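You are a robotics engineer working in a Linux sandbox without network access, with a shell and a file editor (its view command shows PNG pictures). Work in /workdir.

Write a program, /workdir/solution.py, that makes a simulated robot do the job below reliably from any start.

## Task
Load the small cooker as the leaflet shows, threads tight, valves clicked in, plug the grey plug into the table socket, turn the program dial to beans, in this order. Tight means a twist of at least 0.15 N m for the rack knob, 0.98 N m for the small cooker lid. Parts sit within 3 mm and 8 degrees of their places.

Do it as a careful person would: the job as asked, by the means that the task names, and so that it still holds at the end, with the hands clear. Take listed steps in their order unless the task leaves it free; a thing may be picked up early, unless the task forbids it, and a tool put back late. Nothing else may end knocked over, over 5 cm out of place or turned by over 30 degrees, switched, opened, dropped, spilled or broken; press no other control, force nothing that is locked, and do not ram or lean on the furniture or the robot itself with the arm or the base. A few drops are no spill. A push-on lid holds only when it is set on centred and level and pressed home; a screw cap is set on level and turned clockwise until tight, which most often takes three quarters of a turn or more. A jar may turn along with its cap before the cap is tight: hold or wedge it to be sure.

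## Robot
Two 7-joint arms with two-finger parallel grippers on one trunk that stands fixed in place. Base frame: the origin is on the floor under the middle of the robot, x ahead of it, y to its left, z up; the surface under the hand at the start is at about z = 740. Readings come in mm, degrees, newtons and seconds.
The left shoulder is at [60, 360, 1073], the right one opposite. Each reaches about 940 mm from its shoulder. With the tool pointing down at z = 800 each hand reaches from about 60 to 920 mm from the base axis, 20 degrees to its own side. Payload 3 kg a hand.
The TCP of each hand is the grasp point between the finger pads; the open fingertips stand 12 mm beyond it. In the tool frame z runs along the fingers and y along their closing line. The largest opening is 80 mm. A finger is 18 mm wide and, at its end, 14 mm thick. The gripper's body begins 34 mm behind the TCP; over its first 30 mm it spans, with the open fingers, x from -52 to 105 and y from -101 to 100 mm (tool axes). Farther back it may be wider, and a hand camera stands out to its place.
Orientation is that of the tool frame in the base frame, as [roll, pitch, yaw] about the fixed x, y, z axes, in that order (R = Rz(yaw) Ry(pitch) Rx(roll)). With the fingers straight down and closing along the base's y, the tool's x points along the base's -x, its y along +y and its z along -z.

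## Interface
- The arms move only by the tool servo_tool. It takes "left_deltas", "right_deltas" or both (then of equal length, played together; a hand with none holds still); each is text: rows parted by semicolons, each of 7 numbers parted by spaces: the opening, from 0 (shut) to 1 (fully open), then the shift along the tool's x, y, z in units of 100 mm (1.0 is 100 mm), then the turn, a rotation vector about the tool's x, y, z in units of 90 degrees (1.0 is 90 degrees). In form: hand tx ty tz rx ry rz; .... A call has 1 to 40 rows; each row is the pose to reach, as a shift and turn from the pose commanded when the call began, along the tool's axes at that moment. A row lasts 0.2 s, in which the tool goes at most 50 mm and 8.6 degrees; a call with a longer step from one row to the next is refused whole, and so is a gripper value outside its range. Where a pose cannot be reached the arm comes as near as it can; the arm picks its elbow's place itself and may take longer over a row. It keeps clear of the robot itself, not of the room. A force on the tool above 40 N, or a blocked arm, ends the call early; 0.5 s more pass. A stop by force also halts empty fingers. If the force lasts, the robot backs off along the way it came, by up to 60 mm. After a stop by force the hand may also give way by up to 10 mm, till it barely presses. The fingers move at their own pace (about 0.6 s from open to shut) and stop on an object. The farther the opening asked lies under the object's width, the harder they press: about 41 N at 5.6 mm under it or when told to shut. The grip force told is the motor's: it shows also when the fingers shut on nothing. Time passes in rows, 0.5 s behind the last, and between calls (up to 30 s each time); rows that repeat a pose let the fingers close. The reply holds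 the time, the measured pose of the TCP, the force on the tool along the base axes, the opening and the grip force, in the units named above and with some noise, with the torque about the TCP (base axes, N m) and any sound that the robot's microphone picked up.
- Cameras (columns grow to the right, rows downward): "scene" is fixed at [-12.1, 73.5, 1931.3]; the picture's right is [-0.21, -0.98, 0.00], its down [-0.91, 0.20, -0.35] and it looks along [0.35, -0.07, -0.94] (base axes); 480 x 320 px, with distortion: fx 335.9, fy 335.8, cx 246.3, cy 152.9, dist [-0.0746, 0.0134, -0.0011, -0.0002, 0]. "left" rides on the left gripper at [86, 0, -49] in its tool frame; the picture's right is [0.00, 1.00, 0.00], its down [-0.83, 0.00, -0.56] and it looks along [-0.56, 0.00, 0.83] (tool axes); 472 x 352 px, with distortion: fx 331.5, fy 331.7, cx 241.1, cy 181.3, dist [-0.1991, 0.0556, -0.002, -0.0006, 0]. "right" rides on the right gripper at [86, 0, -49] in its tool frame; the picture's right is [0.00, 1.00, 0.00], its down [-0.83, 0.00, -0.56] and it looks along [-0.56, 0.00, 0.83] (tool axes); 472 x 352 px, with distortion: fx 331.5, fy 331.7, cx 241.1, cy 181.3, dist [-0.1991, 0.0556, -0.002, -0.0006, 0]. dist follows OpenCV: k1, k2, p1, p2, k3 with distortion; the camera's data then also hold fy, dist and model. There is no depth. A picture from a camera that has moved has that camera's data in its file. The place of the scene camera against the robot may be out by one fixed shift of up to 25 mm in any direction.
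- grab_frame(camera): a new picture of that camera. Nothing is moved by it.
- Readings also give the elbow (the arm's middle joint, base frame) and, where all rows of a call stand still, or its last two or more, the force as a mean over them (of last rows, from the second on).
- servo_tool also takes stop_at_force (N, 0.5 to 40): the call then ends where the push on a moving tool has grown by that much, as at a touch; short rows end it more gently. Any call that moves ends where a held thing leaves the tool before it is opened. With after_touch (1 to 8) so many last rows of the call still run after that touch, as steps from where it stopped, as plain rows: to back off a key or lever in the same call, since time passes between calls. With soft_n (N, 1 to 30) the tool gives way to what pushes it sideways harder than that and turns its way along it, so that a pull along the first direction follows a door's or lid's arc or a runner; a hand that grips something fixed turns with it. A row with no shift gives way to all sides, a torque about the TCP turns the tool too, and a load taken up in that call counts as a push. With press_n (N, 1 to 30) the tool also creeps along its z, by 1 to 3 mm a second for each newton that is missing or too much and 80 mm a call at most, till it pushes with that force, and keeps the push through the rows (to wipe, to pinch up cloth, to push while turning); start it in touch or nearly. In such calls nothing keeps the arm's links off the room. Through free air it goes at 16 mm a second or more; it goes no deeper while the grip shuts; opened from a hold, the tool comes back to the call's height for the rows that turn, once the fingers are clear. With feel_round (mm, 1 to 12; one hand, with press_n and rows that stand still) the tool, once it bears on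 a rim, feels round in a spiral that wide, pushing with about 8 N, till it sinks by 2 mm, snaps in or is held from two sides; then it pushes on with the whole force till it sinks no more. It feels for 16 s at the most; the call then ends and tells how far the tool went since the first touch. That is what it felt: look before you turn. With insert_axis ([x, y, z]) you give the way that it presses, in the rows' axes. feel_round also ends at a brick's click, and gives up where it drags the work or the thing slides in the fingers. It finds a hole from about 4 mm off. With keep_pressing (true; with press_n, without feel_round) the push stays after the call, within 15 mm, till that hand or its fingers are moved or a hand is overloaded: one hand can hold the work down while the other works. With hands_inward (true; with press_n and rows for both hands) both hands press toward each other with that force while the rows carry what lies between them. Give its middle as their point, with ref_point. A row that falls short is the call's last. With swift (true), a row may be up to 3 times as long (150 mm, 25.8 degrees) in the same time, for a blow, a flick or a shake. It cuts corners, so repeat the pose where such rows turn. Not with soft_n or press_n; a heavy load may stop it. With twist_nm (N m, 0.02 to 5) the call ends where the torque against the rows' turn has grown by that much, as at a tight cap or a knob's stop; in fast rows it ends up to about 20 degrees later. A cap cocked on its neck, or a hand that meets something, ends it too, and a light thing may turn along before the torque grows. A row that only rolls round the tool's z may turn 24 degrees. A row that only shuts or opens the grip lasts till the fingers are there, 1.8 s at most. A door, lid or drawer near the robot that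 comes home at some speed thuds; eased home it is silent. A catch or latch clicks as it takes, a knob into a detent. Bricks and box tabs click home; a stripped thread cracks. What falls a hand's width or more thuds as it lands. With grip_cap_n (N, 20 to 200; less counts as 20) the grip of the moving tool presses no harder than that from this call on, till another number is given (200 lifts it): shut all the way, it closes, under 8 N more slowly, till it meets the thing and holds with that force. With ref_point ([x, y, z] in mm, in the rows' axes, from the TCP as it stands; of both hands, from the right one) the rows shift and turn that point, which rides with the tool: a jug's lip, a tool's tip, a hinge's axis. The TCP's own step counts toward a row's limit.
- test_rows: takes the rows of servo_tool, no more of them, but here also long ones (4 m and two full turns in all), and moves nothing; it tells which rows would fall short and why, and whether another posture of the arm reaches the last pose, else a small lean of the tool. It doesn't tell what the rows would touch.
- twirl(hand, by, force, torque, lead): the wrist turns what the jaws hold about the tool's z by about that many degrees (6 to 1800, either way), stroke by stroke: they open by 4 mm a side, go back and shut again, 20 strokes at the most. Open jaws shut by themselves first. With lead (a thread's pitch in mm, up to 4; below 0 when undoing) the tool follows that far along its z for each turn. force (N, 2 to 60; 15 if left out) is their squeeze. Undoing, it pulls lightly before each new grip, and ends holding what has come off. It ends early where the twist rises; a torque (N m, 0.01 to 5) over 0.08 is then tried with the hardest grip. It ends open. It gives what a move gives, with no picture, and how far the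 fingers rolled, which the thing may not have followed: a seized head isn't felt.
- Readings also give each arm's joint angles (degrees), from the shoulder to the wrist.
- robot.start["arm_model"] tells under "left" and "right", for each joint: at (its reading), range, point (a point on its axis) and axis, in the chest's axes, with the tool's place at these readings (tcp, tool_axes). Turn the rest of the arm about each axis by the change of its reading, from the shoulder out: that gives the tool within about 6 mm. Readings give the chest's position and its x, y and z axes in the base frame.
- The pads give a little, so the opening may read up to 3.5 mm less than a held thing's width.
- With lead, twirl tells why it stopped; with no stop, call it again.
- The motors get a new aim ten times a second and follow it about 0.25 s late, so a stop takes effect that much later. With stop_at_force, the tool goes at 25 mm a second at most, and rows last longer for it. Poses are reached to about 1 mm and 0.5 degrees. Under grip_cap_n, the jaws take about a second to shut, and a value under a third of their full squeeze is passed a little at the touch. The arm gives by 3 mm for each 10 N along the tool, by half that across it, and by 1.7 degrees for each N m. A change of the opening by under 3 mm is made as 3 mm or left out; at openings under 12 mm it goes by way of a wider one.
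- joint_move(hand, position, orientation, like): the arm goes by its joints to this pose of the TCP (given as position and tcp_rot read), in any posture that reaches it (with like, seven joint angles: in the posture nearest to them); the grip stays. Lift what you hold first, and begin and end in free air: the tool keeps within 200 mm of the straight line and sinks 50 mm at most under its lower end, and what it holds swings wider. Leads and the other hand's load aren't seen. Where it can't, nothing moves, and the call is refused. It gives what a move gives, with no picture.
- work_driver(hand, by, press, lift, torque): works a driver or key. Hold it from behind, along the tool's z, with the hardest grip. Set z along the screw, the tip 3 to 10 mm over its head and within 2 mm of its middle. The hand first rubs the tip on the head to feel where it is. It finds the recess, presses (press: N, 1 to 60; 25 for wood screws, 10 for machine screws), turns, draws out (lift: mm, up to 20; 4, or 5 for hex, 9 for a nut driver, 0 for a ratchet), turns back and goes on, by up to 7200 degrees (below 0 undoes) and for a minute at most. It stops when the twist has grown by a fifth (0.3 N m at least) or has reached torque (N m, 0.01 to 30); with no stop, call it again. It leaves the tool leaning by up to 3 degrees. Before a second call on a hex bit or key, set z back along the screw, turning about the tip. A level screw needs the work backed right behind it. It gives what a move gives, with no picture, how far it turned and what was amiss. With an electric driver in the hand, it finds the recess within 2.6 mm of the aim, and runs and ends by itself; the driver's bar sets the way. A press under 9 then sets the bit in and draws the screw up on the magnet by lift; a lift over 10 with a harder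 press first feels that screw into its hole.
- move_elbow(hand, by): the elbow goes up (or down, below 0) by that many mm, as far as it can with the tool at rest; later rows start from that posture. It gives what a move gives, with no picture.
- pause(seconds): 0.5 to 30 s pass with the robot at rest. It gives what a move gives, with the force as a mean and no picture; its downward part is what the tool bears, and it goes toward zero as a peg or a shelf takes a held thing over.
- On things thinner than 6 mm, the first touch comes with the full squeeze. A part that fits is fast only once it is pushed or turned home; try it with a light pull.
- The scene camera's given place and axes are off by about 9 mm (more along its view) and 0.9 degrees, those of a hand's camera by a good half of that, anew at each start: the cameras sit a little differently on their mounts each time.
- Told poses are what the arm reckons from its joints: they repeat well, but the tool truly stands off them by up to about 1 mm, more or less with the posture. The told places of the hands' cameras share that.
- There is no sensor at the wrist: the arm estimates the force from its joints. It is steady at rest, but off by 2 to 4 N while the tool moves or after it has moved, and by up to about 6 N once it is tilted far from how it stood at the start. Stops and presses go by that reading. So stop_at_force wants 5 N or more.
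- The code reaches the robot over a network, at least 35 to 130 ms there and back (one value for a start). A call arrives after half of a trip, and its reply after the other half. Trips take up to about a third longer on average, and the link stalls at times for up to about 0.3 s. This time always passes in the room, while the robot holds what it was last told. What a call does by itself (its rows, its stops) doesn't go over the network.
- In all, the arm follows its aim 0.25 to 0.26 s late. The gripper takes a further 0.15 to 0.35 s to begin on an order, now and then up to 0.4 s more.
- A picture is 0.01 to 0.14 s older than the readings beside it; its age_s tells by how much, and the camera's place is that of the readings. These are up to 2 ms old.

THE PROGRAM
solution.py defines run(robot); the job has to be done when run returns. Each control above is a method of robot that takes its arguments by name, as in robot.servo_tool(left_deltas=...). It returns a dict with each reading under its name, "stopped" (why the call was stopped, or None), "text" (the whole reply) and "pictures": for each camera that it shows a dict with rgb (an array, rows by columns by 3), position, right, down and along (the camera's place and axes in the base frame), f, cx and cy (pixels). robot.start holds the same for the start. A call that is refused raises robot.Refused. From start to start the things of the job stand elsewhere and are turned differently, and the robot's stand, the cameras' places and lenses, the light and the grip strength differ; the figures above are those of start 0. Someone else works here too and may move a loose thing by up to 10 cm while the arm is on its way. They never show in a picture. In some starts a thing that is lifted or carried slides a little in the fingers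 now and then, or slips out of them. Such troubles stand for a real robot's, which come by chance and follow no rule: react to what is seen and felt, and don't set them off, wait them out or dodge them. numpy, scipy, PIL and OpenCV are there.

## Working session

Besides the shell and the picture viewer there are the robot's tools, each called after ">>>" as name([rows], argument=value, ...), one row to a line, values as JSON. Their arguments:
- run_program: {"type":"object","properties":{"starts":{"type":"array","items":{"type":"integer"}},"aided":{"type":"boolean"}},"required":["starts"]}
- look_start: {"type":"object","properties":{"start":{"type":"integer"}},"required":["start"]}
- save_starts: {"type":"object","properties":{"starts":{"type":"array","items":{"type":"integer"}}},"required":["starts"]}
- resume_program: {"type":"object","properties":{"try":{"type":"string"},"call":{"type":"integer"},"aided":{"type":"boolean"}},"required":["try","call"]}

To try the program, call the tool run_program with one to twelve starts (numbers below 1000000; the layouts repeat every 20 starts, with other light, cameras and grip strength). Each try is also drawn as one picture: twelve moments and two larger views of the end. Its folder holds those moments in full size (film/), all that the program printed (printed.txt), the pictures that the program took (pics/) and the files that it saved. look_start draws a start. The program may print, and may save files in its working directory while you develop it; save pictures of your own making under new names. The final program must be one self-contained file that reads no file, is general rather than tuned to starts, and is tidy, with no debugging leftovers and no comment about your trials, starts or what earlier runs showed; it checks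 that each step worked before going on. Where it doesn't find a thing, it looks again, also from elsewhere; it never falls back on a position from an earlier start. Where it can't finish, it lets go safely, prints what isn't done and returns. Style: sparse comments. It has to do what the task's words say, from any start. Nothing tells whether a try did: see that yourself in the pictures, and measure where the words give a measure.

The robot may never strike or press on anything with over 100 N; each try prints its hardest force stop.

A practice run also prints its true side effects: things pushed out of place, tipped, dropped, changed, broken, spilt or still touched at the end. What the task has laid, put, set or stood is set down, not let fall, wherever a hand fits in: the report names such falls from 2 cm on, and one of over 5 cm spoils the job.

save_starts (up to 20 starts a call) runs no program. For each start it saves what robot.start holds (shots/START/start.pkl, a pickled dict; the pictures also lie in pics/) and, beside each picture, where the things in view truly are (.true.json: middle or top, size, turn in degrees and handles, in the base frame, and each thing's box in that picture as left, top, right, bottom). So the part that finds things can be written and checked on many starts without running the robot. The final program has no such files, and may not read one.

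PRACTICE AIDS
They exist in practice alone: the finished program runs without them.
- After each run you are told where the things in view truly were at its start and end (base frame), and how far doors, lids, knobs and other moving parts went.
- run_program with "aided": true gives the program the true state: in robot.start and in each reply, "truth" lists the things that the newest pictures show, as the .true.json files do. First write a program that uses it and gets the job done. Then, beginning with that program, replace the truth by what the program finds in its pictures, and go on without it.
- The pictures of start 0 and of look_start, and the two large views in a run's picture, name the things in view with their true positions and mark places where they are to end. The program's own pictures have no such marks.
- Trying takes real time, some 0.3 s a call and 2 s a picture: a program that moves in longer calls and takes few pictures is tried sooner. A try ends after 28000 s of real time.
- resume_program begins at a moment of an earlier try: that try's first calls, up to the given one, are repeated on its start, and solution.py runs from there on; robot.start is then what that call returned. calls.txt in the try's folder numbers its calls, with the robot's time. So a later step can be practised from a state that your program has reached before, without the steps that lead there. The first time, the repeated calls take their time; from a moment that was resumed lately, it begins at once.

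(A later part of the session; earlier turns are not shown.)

```bash
cd /workdir; wc -l src/*.py; cat src/e_job.py
```

```text
   268 src/a_geometry.py
   341 src/b_arm.py
   141 src/c_models.py
   194 src/c_picture.py
   175 src/c_sight.py
   232 src/c_watch.py
   209 src/d_plan.py
   560 src/e_job.py
  2120 total


# Heights over the cooker's foot at which the stacked parts sit.
SEATED = {'pot': 60, 'rack': 63, 'bean pan': 79, 'rice pan': 121, 'knob': 163, 'lid': 186}
BEANS = 90


class Handler:
    """Picks parts up, carries them and sets them down."""

    def __init__(self, robot):
        self.link, self.world = Link(robot), World(robot=np.eye(4))
        self.arms = [Arm(self.link, side, self.world) for side in ('left', 'right')]
        self.arms[0].partner, self.arms[1].partner = self.arms[::-1]
        self.sight = Sight(self.link, self.arms, self.world)
        self.done, self.shunned, self.last_seen = [], [], {}

    def loose(self):
        return [name for name in GRIPS if name not in self.done]

    def easiest(self, arm, name, poses, gap):
        return poses[np.argmin(tool_costs(self.world, arm, name, poses, gap, raised) + [arm.off(T) / 100 for T in poses])]

    def fetch(self, errand):
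        """Picks the part up with a grip that serves for the errand; returns the plan."""
        name = errand.name
        for _ in range(12):
            if name not in self.world:
                self.sight.search(name, self.last_seen.get(name))
            task = self.righting(name) if self.toppled(name) else errand
            plan = make_plan(self.world, self.arms, task, self.shunned)
            if (plan is None or plan.cost > 32) and self.make_room(task, plan):
                continue
            if plan is None or task is not errand:
                self.move_aside(name, plan or self.plucking(name))
                self.world.pop(name, None)
            elif self.take(name, plan):
                return plan
        raise Failed('the %s could not be picked up' % name)

    def toppled(self, name):
        return name in SIDES and lean_of(self.world[name]) > (135 if name == 'float valve' else 45)

    def righting(self, name):
        """The errand that tips a toppled part a quarter turn nearer to standing."""
        rest = np.eye(4) if lies(self.world[name]) else SIDES[name][0]
        return Errand(name, free_spots(self.world, self.sight.outline, name, rest), TOPPLED_GRIPS[name])

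    def plucking(self, name):
        """The plan that takes a part in whatever way it can be had and puts it on an open spot as it is."""
        T, plan = tipped(name, self.world[name], vec(0, 0, 0)), None
        if name in LOOSE_GRIPS:
            spots = free_spots(self.world, self.sight.outline, name, shift(*-middle_of(name, T)[:2], -TABLE) @ T)
            grips = LOOSE_GRIPS[name] + makeshift_grips(self.world, self.arms, name)
            plan = make_plan(self.world, self.arms, Errand(name, spots, grips), self.shunned)
        if plan is None:
            raise Failed('there is no way to take the %s' % name)
        return plan

    def approach(self, plan):
        plan.arm.partner.park()
        plan.arm.opening = plan.grip.opening
        if plan.arm.travel(plan.path[0], plan.path[1:]):
            return True
        self.shunned.append(plan)
        return False

    def take(self, name, plan):
        """Grips and lifts the part; tells whether that worked."""
        arm, grip = plan.arm, plan.grip
        expected = plan.take @ inverse(grip.tool)
        self.last_seen[name] = place = middle_of(name, expected)
        if not self.approach(plan):
            return False
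        if not self.sight.follow_up([self.sight.look(arm)], name):
            self.sight.search(name, place)
            if apart(aligned(name, self.world[name], expected), expected) > 12 or not self.approach(plan):
                return False
        take = aligned(name, self.world[name], expected) @ grip.tool
        if apart(take, plan.take) > 30 or self.world.room_at([take], hand_points(grip.opening), [name], floor=15)[0] < 0:
            return False
        arm.line(backed(take, 32))
        near = backed(take, 5)
        arm.play(between(arm.pose, near, 5, 7) + between(near, take, 1, 7) + [take], stop_at_force=9)
        if arm.off(take) < 5:
            arm.jaws(0, grip_cap_n=25 if name == 'drip cup' else 200)
        if abs(arm.gap - grip.width) > grip.play:
            arm.jaws(grip.opening)
            arm.line(backed(take, 70), 20)
            self.shunned.append(plan)
            self.sight.review(place, self.loose())
            return False
        missed = inverse(arm.pose) @ take
        arm.in_hand = shift(missed[0, 3], 0, missed[2, 3]) @ turn(y=rotvec_of(missed)[1]) @ inverse(grip.tool)
        arm.load, arm.width = name, arm.gap
        del self.world[name]
        arm.trail = [arm.pose] + way_out(self.world, arm)
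        if arm.play(arm.trail[1:])['stopped']:
            raise Failed('the %s could not be lifted' % name)
        return True

    def let_go(self, arm, wider=14, upward=False):
        name, resting = arm.load, arm.load_pose
        arm.jaws(arm.gap + wider)
        arm.load, self.world[name] = None, resting
        self.last_seen[name] = middle_of(name, resting)
        ends = [way(arm.pose, hover_of(name)) for way in (backed, raised)]
        arm.line(ends[1 if upward else np.argmin(arm.strains(ends) + (0, 2))], 25)

    def set_down(self, arm, trail):
        """Follows the trail down till the load rests, and lets go of it."""
        name, rows = arm.load, stations(trail + [raised(trail[-1], -2)], 4, 4)
        aloft = sum(T[2, 3] > trail[-1][2, 3] + 12 for T in rows)
        arm.bring(trail[0], trail[-1:])
        if not aloft or not arm.play(rows[:aloft], stop_at_force=20)['stopped']:
            arm.play(rows[aloft:], stop_at_force=7)
        arm.line(raised(arm.pose, 1.5))
        self.let_go(arm)
        self.world[name] = trail[-1] @ arm.in_hand
        self.sight.follow_up([self.sight.look(arm)], name)

    def move_aside(self, name, plan):
        if self.take(name, plan):
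            self.set_down(plan.arm, [raised(plan.leave, 35), plan.leave])

    def make_room(self, errand, direct):
        """Moves the part to a spot from which it is easier to take; tells whether there was a way."""
        name, world = errand.name, self.world
        if name not in LOOSE_GRIPS:
            return False
        tries, rest, grips = 0, None, LOOSE_GRIPS[name]
        if self.toppled(name):
            rest, grips = put_at(world[name], UP * (world[name][2, 3] - TABLE)), TOPPLED_GRIPS[name]
        for spot in free_spots(world, self.sight.outline, name, rest):
            later = make_plan(World(world, **{name: spot}), self.arms, errand)
            if later and later.cost < 28:
                plan = make_plan(world, self.arms, Errand(name, spins(name, spot), grips), self.shunned)
                if plan and plan.cost < (direct.cost - 10 if direct else 60):
                    self.move_aside(name, plan)
                    return True
                tries += 1
                if tries == 3:
                    break
        return False

    def recover(self):
        """Empties the hands after a failure, putting a load back where it was taken from."""
        for arm in self.arms:
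            if arm.load and arm.opening == 0:
                arm.width = 0
                arm.jaws(0)
            if arm.holding:
                name = arm.load
                self.set_down(arm, arm.trail[::-1])
                if name in SIDES:
                    self.world.pop(name, None)
            elif arm.load:
                self.last_seen[arm.load], arm.load = middle_of(arm.load, arm.load_pose), None
                arm.jaws(60)
                arm.line(raised(arm.pose, 60))


class Job(Handler):
    def seat(self, name):
        return self.world['cooker'] @ shift(z=SEATED[name])

    def over(self, name, below):
        return put_at(self.seat(name), vec(*self.world[below][:2, 3], self.seat(name)[2, 3]))

    def bring(self, name, goal, entry, way=DOWN, twist=0):
        """Fetches the part and holds it entry mm short of goal; returns the arm and the tool's pose at the goal."""
        plan = self.fetch(Errand(name, spins(name, goal), GRIPS[name], entry + 25, twist))
        arm = plan.arm
        home = plan.leave @ inverse(arm.in_hand @ plan.grip.tool)
        if not arm.travel(shift(*-way * (entry + 25)) @ home, [home, home @ turn(z=twist)]):
            self.shunned.append(plan)
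            raise Failed('there is no way to carry the %s' % name)
        arm.go(shift(*-way * entry) @ home)
        return arm, home

    def insert(self, arm, home, slack, width, force=8, way=DOWN):
        """Moves the load till it bears within slack of home, feeling round where it lands on an edge."""
        entry = arm.pose
        for _ in range(3):
            arm.touch(way * (arm.short_of(home, way) + 8), force)
            if arm.short_of(home, way) >= slack:
                arm.feel(way, 10, width)
            if -5.5 < arm.short_of(home, way) < slack:
                return
            if norm(rotvec_of(inverse(entry) @ arm.pose)) > 6:
                break
        arm.line(shift(*way * arm.short_of(entry, way)) @ arm.pose, 10)
        raise Failed('the %s does not go in' % arm.load)

    def confirm(self, arm, name, goal, tolerance=7):
        """Checks by eye that the part is at goal. One that cannot be made out counts as there if it is nowhere else."""
        self.world[name], target = goal, middle_of(name, goal)

        def there():
            return norm(middle_of(name, self.world[name]) - target) < tolerance

        pictures = []
        if name in SEATED and name != 'lid':
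            seen = self.sight.gauge(arm, name)
        else:
            pictures.append(self.sight.look(arm))
            seen = self.sight.refit(pictures, name, goal, AFLOAT)
        if seen and there():
            return
        pictures += self.sight.inspect(target, 200 + MODELS[name].size, slants=(5, 25), arm=arm)
        if not self.sight.refit(pictures, name, goal, AFLOAT):
            try:
                self.sight.search(name, target)
            except Failed:
                self.world[name] = goal
        if not there():
            raise Failed('the %s is not in its place' % name)

    def check_cooker(self):
        """Looks at the cooker from both sides and follows it, with what is in it, if it has moved."""
        before, pictures = self.world['cooker'], []
        for holder in (CUP_HOLDER, SPOON_HOLDER):
            target = place_of(before @ holder)
            outward = bearing(target - place_of(before))
            pictures += self.sight.inspect(target * .5 + place_of(before @ shift(z=240)) * .5, 300, 1,
                                           outward + 180 + vec(-25, 0, 25), (20, 30))
        riders = {name: inverse(before) @ self.world[name] for name in ['cooker', 'dial', *self.done]
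                  if name in self.world and name != 'plug'}
        if not self.sight.refit(pictures, 'cooker', before):
            top = 'lid' if 'lid' in riders else 'cooker'
            rate, found = locate(pictures, top, self.world.without(*riders), self.sight.outline,
                                 place_of(before), SEATED.get(top, 0))
            if rate > .3:
                self.world.update({name: found @ inverse(riders[top]) @ T for name, T in riders.items()})
                self.sight.refit(pictures, 'cooker', self.world['cooker'])
        self.world.update({name: self.world['cooker'] @ T for name, T in riders.items()})
        return pictures

    def load_pot(self):
        """The fingers do not fit between pot and cooker, so it sinks the last bit alone."""
        arm, home = self.bring('pot', raised(self.seat('pot'), 17), 121)
        self.insert(arm, home, 8, 6, 10)
        arm.line(raised(arm.pose, 1.5))
        self.let_go(arm, 30)
        self.confirm(arm, 'pot', self.seat('pot'))
        self.centre_pot(arm)

    def centre_pot(self, arm):
        """Pushes the pot to the middle of the cooker by its rim, if it stands aside."""
        middle = aim = place_of(self.seat('pot'))
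        for pushes in range(4):
            off = (place_of(self.world['pot']) - middle) * vec(1, 1, 0)
            if norm(off) < 1.4:
                return
            aim = aim - off * .5 * (pushes > 0)
            arm.opening = 30
            ends = [shift(*(aim + unit(off) * 85 + UP * 146)) @ pointing(bearing(off) + side) for side in both(90)]
            end = self.easiest(arm, 'pot', ends, 30)
            start = shift(*unit(off) * 11) @ end
            if not arm.travel(raised(start, 35), [start]):
                return
            arm.play(stations([arm.pose, start], 10) + between(start, end, 2, 5) + [end] * 2)
            arm.line(end)
            arm.play([start, raised(start, 20), raised(start, 45)])
            self.move_stack(-off, ['pot'])
            if not self.sight.gauge(arm, 'pot'):
                return

    def move_stack(self, way, more=()):
        for name in ('rack', 'bean pan', 'rice pan', 'knob', *more):
            if name in self.world and norm(place_of(self.world[name])[:2] - place_of(self.world['cooker'])[:2]) < 20:
                self.world[name] = shift(*way) @ self.world[name]

    def middle(self):
        return (place_of(self.world['pot']) + place_of(self.world['cooker'])) / 2 * vec(1, 1, 0)

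    def load_rack(self):
        goal = put_at(self.seat('rack'), self.middle() + UP * self.seat('rack')[2, 3]) @ turn(z=34)
        arm, home = self.bring('rack', goal, 150)
        self.insert(arm, home, 6, 3)
        self.let_go(arm, 30)
        self.confirm(arm, 'rack', goal, 6)

    def load_pan(self, name, below):
        """The hand reaches no deeper than the upper pan's place; the lower pan slides down the post from there."""
        arm, home = self.bring(name, raised(self.over('rice pan', below), 2), 84)
        self.insert(arm, home, 6, 5)
        self.let_go(arm, 25)
        self.confirm(arm, name, self.over(name, below))

    def screw_knob(self):
        goal = self.over('knob', 'rice pan')
        arm, home = self.bring('knob', goal, 18)
        self.insert(arm, home, 8, 3, 6)
        start = arm.pose[2, 3]
        for turns in range(1, 12):
            reply = self.link.call('twirl', hand=arm.side, by=360, force=20, torque=.25, lead=1)
            arm.opening, tight = arm.gap, 'twist' in (reply['stopped'] or '')
            if tight:
                break
            arm.line(upright_at(self.middle() + UP * max(start - turns, home[2, 3]), arm.pose), 2)
        if not tight or turns < 5:
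            self.unscrew_knob(arm)
            raise Failed('the knob does not screw down')
        self.let_go(arm)
        self.confirm(arm, 'knob', goal)

    def unscrew_knob(self, arm):
        for _ in range(4):
            self.link.call('twirl', hand=arm.side, by=-1800, force=20, lead=-1)
            if arm.gap < arm.width + 4:
                arm.opening = 0
                return
        self.let_go(arm)

    def centre_stack(self):
        """Loading may have shifted the pot in the cooker and the rack in the pot."""
        arm = min(self.arms, key=lambda arm: norm(place_of(arm.pose) - place_of(self.seat('knob'))))
        if not self.sight.gauge(arm, 'knob'):
            return
        self.centre_pot(arm)
        self.centre_rack(arm)
        pot, knob, cooker = (self.world[name][:2, 3] for name in ('pot', 'knob', 'cooker'))
        if max(norm(pot - cooker), norm(knob - cooker), norm(knob - pot)) > 2.8:
            raise Failed('the pot and the rack are not in the middle')

    def centre_rack(self, arm):
        """Lifts the rack a little by its knob and sets it in the middle, if it stands aside."""
        tools = [S @ GRIPS['knob'][0].tool for S in ROUND]
        grip = self.easiest(arm, 'knob', [self.seat('knob') @ tool for tool in tools], 45)
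        aim = self.middle()
        for moves in range(4):
            knob = place_of(self.world['knob']) * vec(1, 1, 0)
            off = knob - self.middle()
            grip, arm.opening = put_at(grip, knob + UP * grip[2, 3]), 45
            if norm(off) < 1.5 or not arm.travel(raised(grip, 40), [grip]):
                return
            aim = aim - off * .5 * (moves > 0)
            arm.go(raised(grip, 15))
            arm.line(grip, 4, stop_at_force=9)
            arm.jaws(0, grip_cap_n=30)
            moved = shift(*(aim - knob)) @ grip
            arm.play(stations([grip, raised(grip, 11), raised(grip, 11), raised(moved, 11), raised(moved, 11), moved], 2)
                     + [moved] * 2)
            arm.jaws(45, grip_cap_n=200)
            arm.line(raised(moved, 50), 15)
            self.move_stack(-off)
            if not self.sight.gauge(arm, 'knob'):
                return

    def lock_lid(self):
        arm, home = self.bring('lid', self.seat('lid') @ turn(z=-54), 22, twist=66)
        arm.touch(DOWN * 30, 14)
        if not -5.5 < arm.short_of(home, DOWN) < 11:
            arm.touch(UP * 25, 17)
            raise Failed('the lid does not go on')
        axis, begun, twists = shift(*place_of(self.world['cooker'])), arm.pose, []

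        def swivel(angle, **options):
            """Turns the lid clockwise and yields to the side, so that the cooker is not dragged along."""
            relief, start = arm.reading('contact_force') * vec(.11, .11, 0), arm.pose
            rows = [shift(*relief * f) @ about(axis, turn(z=-angle * f), start)
                    for f in np.linspace(0, 1, int(abs(angle)) // 3 + 2)[1:]]
            arm.play(rows + rows[-1:] * 3, **options)
            return -heading_change(begun, arm.pose)

        for stroke in (9, 12, 12, 7, 5, 5, 4, 3, 3, 3, 3):
            turned = swivel(stroke, press_n=26)
            twists.append(arm.reading('moment')[2])
            if np.mean(twists[-2:]) > 1.33:
                break
        if turned < 38 or np.mean(sorted(twists)[-2:]) < 1.15:
            for _ in range(4):
                swivel(-turned / 4)
            for _ in range(6):
                swivel(-4)
                if not arm.touch(UP * 25, 17):
                    break
                arm.line(raised(arm.pose, begun[2, 3] - arm.pose[2, 3]), 5)
            raise Failed('the lid does not lock')
        self.let_go(arm, 30)
        self.confirm(arm, 'lid', self.seat('lid') @ turn(z=-90))
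        self.sight.refit(self.check_cooker(), 'lid', self.world['lid'], SETTLED)

    def try_sideways(self, arm):
        """A valve that has slid up in the fingers only seems to be in its hole; one that is in resists a push."""
        start = raised(arm.pose, 1)
        arm.line(start)
        held = arm.line(start @ shift(y=5), .8, stop_at_force=5)['stopped']
        arm.line(start if held else raised(start, 15))
        if not held:
            raise Failed('the %s does not go in' % arm.load)

    def fit_valve(self, name, goal, entry):
        clicks = self.link.clicks
        arm, home = self.bring(name, raised(goal, 4), entry)
        self.insert(arm, home, 3, 4, 6)
        if name == 'steam valve':
            arm.press(DOWN, 22, 5)
        elif self.link.clicks == clicks:
            self.try_sideways(arm)
        self.let_go(arm, 13, upward=True)
        self.confirm(arm, name, goal, 10)
        tops = [put_at(goal, place_of(self.world[name])) @ S @ shift(0, 7, 36) @ pointing() for S in ROUND]
        top = self.easiest(arm, name, tops, 0)
        for force in (22, 30):
            if self.link.clicks > clicks:
                return
            arm.opening = 0
            arm.bring(raised(top, 30), [top])
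            arm.go(raised(top, 10))
            arm.touch(DOWN * 16, 6)
            arm.press(DOWN, force, 5)
            arm.line(raised(arm.pose, 70), 25)
            self.confirm(arm, name, goal)
        if self.link.clicks == clicks:
            raise Failed('the %s does not click in' % name)

    def stow_cup(self):
        goal = self.world['cooker'] @ CUP_HOLDER @ shift(z=-20)
        arm, home = self.bring('drip cup', goal, 28)
        self.insert(arm, home, 8, 4, 6)
        self.let_go(arm)
        self.confirm(arm, 'drip cup', goal, 5)

    def stow_spoon(self):
        """Dragged over the holder the spoon would turn in the fingers, so the slot is sought by single touches."""
        goal = self.world['cooker'] @ SPOON_HOLDER @ shift(z=-45)
        arm, home = self.bring('spoon', goal, 53)
        for aside in (0, 2.2, -2.2, 4.4, -4.4, 6.6, -6.6):
            arm.go(raised(shift(*goal[:3, 0] * aside) @ home, 53))
            if not arm.touch(DOWN * 18, 6):
                arm.touch(DOWN * 43, 8)
            if -5.5 < arm.short_of(home, DOWN) < 10:
                self.let_go(arm)
                return self.stand_spoon(arm, goal)
            arm.line(raised(arm.pose, 53 - arm.short_of(home, DOWN)), 10)
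        raise Failed('the spoon does not go in')

    def stand_spoon(self, arm, goal):
        """The slot is so wide that the spoon may lean in it; a pinch across its flat faces stands it up."""
        pinch = self.easiest(arm, 'spoon', [backed(goal @ shift(z=162) @ pointing(yaw, pitch), 4)
                                            for yaw in both(90) for pitch in (-60, -45, -30, 30, 45, 60)], 50)
        for tries in range(4):
            if not self.sight.sight_spoon(arm, goal):
                return self.confirm(arm, 'spoon', goal, 5)
            lean, arm.opening = rotvec_of(inverse(goal) @ self.world['spoon'])[1], 50
            pinch = shift(*goal[:3, 0] * -np.sign(lean) * .7) @ pinch
            if abs(lean) < 1.8 or tries == 3 or not arm.travel(raised(pinch, 45), [pinch]):
                return
            arm.line(pinch, 5, stop_at_force=9)
            arm.jaws(0, grip_cap_n=20)
            arm.jaws(50)
            arm.line(raised(pinch, 60), 15)

    def plug_in(self):
        if 'socket' not in self.world:
            self.sight.search('socket')
        socket = self.world['socket']
        pictures = self.sight.inspect(place_of(socket @ shift(z=45)), 220, 2, bearing(socket[:3, 0]) + vec(-30, 0, 30), (48, 58))
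        if not self.sight.follow_up(pictures, 'socket'):
            raise Failed('the socket was not found')
        goal, way = self.world['socket'] @ shift(-3, 0, 34.8), self.world['socket'][:3, 0]
        clicks = self.link.clicks
        arm, home = self.bring('plug', goal, 26, way)
        self.insert(arm, home, 15, 3, 7, way)
        for force in (28, 30, 30):
            if self.link.clicks == clicks:
                arm.press(way, force)
        if self.link.clicks == clicks:
            arm.line(shift(*-way * 30) @ arm.pose, 10)
            raise Failed('the plug does not go home')
        self.let_go(arm, 18)
        self.confirm(arm, 'plug', goal)

    def set_dial(self):
        pivot = self.world['cooker'] @ DIAL

        def tool(roll, back=0):
            return pivot @ turn(x=roll) @ shift(-20 - back) @ pointing(180, -75)

        onward = [tool(-48), tool(0), tool(45)]
        for arm in sorted(self.arms, key=lambda arm: arm.chain.best_postures(np.array([onward]), self.world)[1][0]):
            arm.partner.park()
            arm.opening = 55
            if arm.travel(tool(0, 50), onward):
                break
        else:
            raise Failed('the dial is out of reach')
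        for _ in range(6):
            angle = self.sight.dial_angle(self.sight.look(arm))
            if angle > BEANS - 3.5:
                return
            roll = (angle + 55) % 90 - 55
            arm.opening = 55 if round((angle - roll) / 90) % 2 else 36
            arm.go(tool(roll, 26))
            arm.line(tool(roll), 5, stop_at_force=8)
            arm.jaws(0, grip_cap_n=20)
            roll = min(45, roll + BEANS + 4 - angle)
            arm.line(tool(roll), 5, 5)
            arm.jaws(arm.gap + 20)
            arm.line(tool(roll, 26), 10)
            arm.go(tool(0, 50))
        raise Failed('the dial does not reach beans')

    def steps(self):
        world = self.world
        return {
            'pot': self.load_pot,
            'rack': self.load_rack,
            'bean pan': lambda: self.load_pan('bean pan', 'rack'),
            'rice pan': lambda: self.load_pan('rice pan', 'bean pan'),
            'knob': self.screw_knob,
            'centring': self.centre_stack,
            'lid': self.lock_lid,
            'steam valve': lambda: self.fit_valve('steam valve', world['lid'] @ STEAM_PIN @ shift(z=-11.8), 14),
            'float valve': lambda: self.fit_valve('float valve', world['lid'] @ FLOAT_SEAT @ shift(z=-10.5), 12),
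            'drip cup': self.stow_cup,
            'spoon': self.stow_spoon,
            'plug': self.plug_in,
            'dial': self.set_dial,
        }

    def attempt(self, name, step):
        for tries in range(1, 6):
            try:
                if tries > 1 and self.sight.outline is not None:
                    self.recover()
                    self.check_cooker()
                return step()
            except Failed:
                if tries == 5:
                    raise

    def withdraw(self, arm):
        """Sets down whatever the hand still holds and takes the hand away."""
        if arm.holding:
            arm.touch(DOWN * (arm.pose[2, 3] - TABLE))
            self.let_go(arm)
        arm.travel(raised(arm.pose, max(0, 1100 - arm.pose[2, 3])))

    def run(self):
        steps = self.steps()
        try:
            self.attempt('survey', self.sight.survey)
            for name, step in steps.items():
                self.attempt(name, step)
                self.done.append(name)
                self.shunned.clear()
        except Failed as failure:
            print('Stopped, as %s. Not done: %s.' % (failure, ', '.join(name for name in steps if name not in self.done)))
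        for tidy_up in [self.recover] + [lambda arm=arm: self.withdraw(arm) for arm in self.arms]:
            try:
                tidy_up()
            except Failed as failure:
                print('While clearing the hands:', failure)


def run(robot):
    Job(robot).run()
```

```bash
cd /workdir; cat src/c_watch.py
```

```text
MOUNT = shift(86, 0, -49) @ turn(y=-34) @ turn(z=90)


def viewing(eye, yaw, slant):
    """The tool's pose that has the camera at eye, looking slant degrees ahead of straight down."""
    T = pointing(yaw, slant - 34)
    return shift(*(eye - place_of(T @ MOUNT))) @ T


def watching(target, distance, yaw, slant):
    return viewing(target - distance * pointing(yaw, slant)[:3, 2], yaw, slant)


def wide_views(s):
    return [viewing(vec(440, 130 * s, 1270), -40 * s, 5), viewing(vec(400, 130 * s, 1250), 10 * s, 30),
            viewing(vec(400, 460 * s, 1250), -10 * s, 33), viewing(vec(440, 460 * s, 1270), 0, 0)]


def middle_of(name, T):
    return carry(T, MODELS[name].middle)


def tipped(name, T, rotvec):
    """T turned about the part's middle and set back on the table."""
    T = about(shift(*middle_of(name, T)), turn(*rotvec), T)
    return shift(z=TABLE - carry(T, MODELS[name].points)[:, 2].min()) @ T


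def look_alikes(name, T):
    """The poses in which the part has the same outline as in T."""
    if name == 'drip cup':
        poses = [tipped(name, T, a * T[:3, 1]) for a in (0, 90, 180, 270)]
        return [T @ turn(z=180 * (T[2, 0] < -.7)) for T in poses]
    return [T, tipped(name, T, 180 * T[:3, int(abs(T[2, 1]) > .7)])]


def propped(pictures, name, T, world):
    """The best rate and pose for a part near T that may lean on something."""
    poses = [tipped(name, other, vec(x, y, 0)) for other in look_alikes(name, T)
             for x, y in itertools.product((0, -20, 20), repeat=2)]
    poses = [fitted(pictures, name, T, world, (14, 10, 7, 4, 2), TUMBLED, shift(*middle_of(name, T))) for T in poses]
    return max(((agreement(pictures, name, T, world), T) for T in poses), key=lambda pair: pair[0])


def mouth_of(name, T):
    """The frame on the part's open end, with z pointing out of it."""
    return T @ (shift(z=43) if name == 'drip cup' else turn(x=180))


def unevenness(picture, name, mouth):
    """How far the light over that end departs from an even slope, as it does in an opening."""
    grid = np.vstack([ring(radius, 1, 16) for radius in np.linspace(0, 1, 9)])
    points = carry(mouth, grid * vec(*MODELS[name].points[:, :2].max(0) - 4, 0))
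    light = np.log(picture.read(picture.image, picture.project(points)[0]).sum(1) + 1)
    return np.ptp(np.percentile(light - grid @ np.linalg.lstsq(grid, light, rcond=None)[0], (2, 98)))


class Sight:
    """Finds the things with the hands' cameras and keeps the world up to date."""

    def __init__(self, link, arms, world):
        self.link, self.arms, self.world = link, arms, world
        self.cameras = {arm: Camera() for arm in arms}
        self.outline = None

    def look(self, arm):
        shot = self.link.call('grab_frame', camera=arm.side)['pictures'][arm.side]
        return Picture(shot, self.cameras[arm], arm.pose, arm.gap)

    def tour(self, arm, poses):
        """Pictures from those of the poses that the hand gets to."""
        arm.partner.park()
        arm.opening = 80
        return [self.look(arm) for T in poses if arm.travel(T)]

    def arm_for(self, place):
        return self.arms[int(place[1] < 0)]

    def inspect(self, target, distance, count=2, yaws=range(0, 360, 30), slants=(10, 35), arm=None):
        """Pictures of a place from different sides."""
        arm = arm or self.arm_for(target)
        poses = np.array([watching(target, distance, yaw, slant) for yaw in yaws for slant in slants])
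        eyes = (poses @ MOUNT)[:, :3, 3]
        costs = arm.chain.best_postures(poses[:, None], self.world)[1] + [arm.off(T) / 60 for T in poses]
        costs += 1000 * (self.world.room_at(poses, hand_points(80)) < 20)
        costs += [40 * self.world.hides((target + unit(eye - target) * 40)[None], eye)[0] for eye in eyes]
        chosen = distinct([(-cost, T @ MOUNT) for cost, T in zip(costs, poses) if cost < 1000], count, distance / 2)
        return self.tour(arm, [T @ inverse(MOUNT) for _, T in chosen])

    def survey(self):
        """Looks over the table with both hands, works out the cameras' errors on the cooker and finds the things."""
        left, right = self.arms
        pictures = self.tour(left, wide_views(1)) + self.tour(right, wide_views(-1)[::-1])
        cooker = locate(pictures, 'cooker', self.world, table_outline(pictures))[1]
        if cooker is None:
            raise Failed('the cooker was not found')
        self.world['cooker'], place = cooker, place_of(cooker)
        for arm in (right, left):
            pictures += self.tour(arm, [watching(place + vec(-90, 0, 100), 390, 25 * arm.sign, 33),
                                        watching(place + vec(-40, 0, 130), 380, -75 * arm.sign, 30),
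                                        watching(place + vec(0, 0, 150), 370, 180, 0)])
        self.place_cooker(calibrate(pictures, self.world.pop('cooker')))
        if agreement(pictures, 'cooker', self.world['cooker'], self.world) < HABITS['cooker'].sure:
            del self.world['cooker'], self.world['dial']
            raise Failed('the cooker was not found')
        self.outline = table_outline(pictures)
        if not self.find(pictures, 'leaflet', place_of(self.world['cooker'] @ shift(220))):
            raise Failed('the stand behind the cooker was not found')
        found = ['cooker'] + [name for name in list(HABITS)[2:] if self.find(pictures, name)]
        unknowns = [Unknown(name, self.world[name], SETTLED) for name in found]
        adjust([(picture, u) for picture in pictures for u in unknowns], self.world, (3, 2), list(self.cameras.values()))
        self.world.update({u.name: u.pose for u in unknowns})
        self.place_cooker(self.world['cooker'])

    def place_cooker(self, T):
        self.world.update(cooker=T, dial=T @ DIAL)

    def find(self, pictures, name, near=None):
        rate, T = locate(pictures, name, self.world, self.outline, near)
        if rate > HABITS[name].sure:
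            self.world[name] = T
        return rate > HABITS[name].sure

    def refit(self, pictures, name, T, freedom=FLAT):
        """Corrects the pose of a thing that should be at T or close by; tells whether it is there."""
        sure = HABITS[name].sure
        settled = fitted(pictures, name, T, self.world, (5, 3, 2), np.minimum(freedom, (1.5, 1.5, 1.5, 0, 0, 3)))
        rated = [(agreement(pictures, name, settled, self.world) + .08, settled)]
        for picture in pictures:
            if picture.features(name, T, self.world)[2] > GLIMPSE:
                other = fitted(pictures, name, snapped(picture, name, T, self.world, 10, freedom), self.world, (3, 2), freedom)
                rated.append((agreement(pictures, name, other, self.world), other))
        rate, T = max(rated, key=lambda pair: pair[0])
        if rate > sure:
            self.world[name] = T
        return rate > sure

    def follow_up(self, pictures, name):
        """Finds a thing where it was last seen or, if it has been moved, nearby; forgets it otherwise."""
        T = self.world[name]
        if not self.refit(pictures, name, T) and not self.find(pictures, name, middle_of(name, T)):
            del self.world[name]
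        return name in self.world

    def review(self, place, names):
        """Looks at a place anew and follows up those of the things that should be near it."""
        pictures = self.inspect(vec(*place[:2], TABLE + 20), 400)
        for name in names:
            if name in self.world and norm(place_of(self.world[name]) - place) < 200:
                self.follow_up(pictures, name)
        for name in names:
            if name not in self.world:
                self.find(pictures, name, place)

    def search(self, name, near=None):
        """Looks for a thing round the place near, then all over the table and last behind the cooker."""
        cooker = place_of(self.world['cooker'])
        rounds = [lambda: self.inspect(vec(*near[:2], TABLE + 20), 400)] if near is not None else []
        for arm in sorted(self.arms, key=lambda arm: near is not None and arm is not self.arm_for(near)):
            rounds.append(lambda arm=arm: self.tour(arm, wide_views(arm.sign)))
        for x, y in [(-160, 0), (-150, 250), (-150, -250), (110, 150), (110, -150)]:
            rounds.append(lambda x=x, y=y: self.inspect(cooker + vec(x, y, 20), 380))
        for take_pictures in rounds:
            rate, guess = locate(take_pictures(), name, self.world, self.outline, None, 0, FALLEN.get(name, ()))
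            if rate > .7 * HABITS[name].sure and self.study(name, guess):
                return
        raise Failed('the %s was not found' % name)

    def study(self, name, guess):
        """Makes out from close by whether the thing is where it seems to be, and how it rests."""
        self.world[name], place = guess, middle_of(name, guess)
        pictures = self.inspect(place, 190 + MODELS[name].size, 2 + (name in SIDES), slants=(20, 40))
        del self.world[name]
        rate, T = locate(pictures, name, self.world, self.outline, place, 0, FALLEN.get(name, ()))
        if name in SIDES and rate < .75:
            leaning = propped(pictures, name, guess if T is None else T, self.world)
            if leaning[0] > max(rate, HABITS[name].sure) + .15:
                rate, T = leaning
        if rate > HABITS[name].sure:
            self.world[name] = T
            if name in SIDES and name != 'float valve':
                self.find_mouth(name)
        return name in self.world

    def find_mouth(self, name):
        """Tells the poses with the same outline apart by looking for the part's open end."""
        place, unseen, closed = middle_of(name, self.world[name]), [], []
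        for T in sorted(look_alikes(name, self.world[name]), key=lambda T: mouth_of(name, T)[:3, 2] @ vec(1, 0, -2)):
            outward = mouth_of(name, T)[:3, 2]
            views = (bearing(-outward) + vec(0, 30, -30), (42, 52)) if lies(T) else (range(0, 360, 30), (15, 25))
            pictures = self.inspect(place, 180, 1, *views) if outward[2] > -.5 else []
            if not pictures:
                unseen.append(T)
            elif unevenness(pictures[0], name, mouth_of(name, fitted(pictures, name, T, self.world, (3, 2)))) > .15:
                self.world[name] = T
                return
            else:
                closed.append(T)
        self.world[name] = (unseen + closed)[0]

    def sight_spoon(self, arm, goal):
        """Makes out from the side how the spoon leans in its slot; tells whether it is there."""
        yaws, slot = bearing(goal[:3, 0]) + vec(-105, -90, -75, 75, 90, 105), goal @ shift(z=22)
        pictures = self.inspect(middle_of('spoon', goal), 280, 1, yaws, (25, 35), arm)
        poses = [fitted(pictures, 'spoon', about(slot, turn(y=a), goal), self.world, (6, 3, 2), (1.5, 1.5, 1.5, 2, 2, 2), slot)
                 for a in (0, -4, 4)]
        rates = [agreement(pictures, 'spoon', T, self.world) for T in poses]
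        self.world['spoon'] = poses[np.argmax(rates)]
        return max(rates) > .4

    def gauge(self, arm, name):
        """Measures from straight above how the part and the pot stand in the cooker; tells whether the part was seen."""
        cooker = self.world['cooker']
        pictures = self.inspect(place_of(cooker) + UP * RIM, 290, 1, slants=(0,), arm=arm)
        bias = place_of(fitted(pictures, 'cooker', cooker, self.world, (4, 2), SETTLED)) - place_of(cooker)
        seen = [part for part in {'pot', name} if self.refit(pictures, part, self.world[part])]
        self.world.update({part: shift(*-bias) @ self.world[part] for part in seen})
        return name in seen

    def dial_angle(self, picture):
        """The dial's angle from the upright, clockwise as one faces it."""
        pivot, world = self.world['cooker'] @ DIAL, self.world.without('dial')
        poses = [snapped(picture, 'dial', pivot @ turn(x=a), world, 4, (2, 2, 2, 0, 0, 0)) for a in range(-126, 100, 9)]
        poses = [fitted([picture], 'dial', T, world, (5, 3, 2), (2, 2, 2, 6, 0, 0), put_at(pivot, place_of(T)))
                 for T in sorted(poses, key=lambda T: -agreement([picture], 'dial', T, world, .7))[:4]]
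        rates = np.array([agreement([picture], 'dial', T, world) for T in poses])
        if rates.max() < .4:
            raise Failed('the dial could not be read')
        self.world['dial'] = poses[np.argmax(rates >= .85 * rates.max())]
        return rotvec_of(inverse(pivot) @ self.world['dial'])[0]
```

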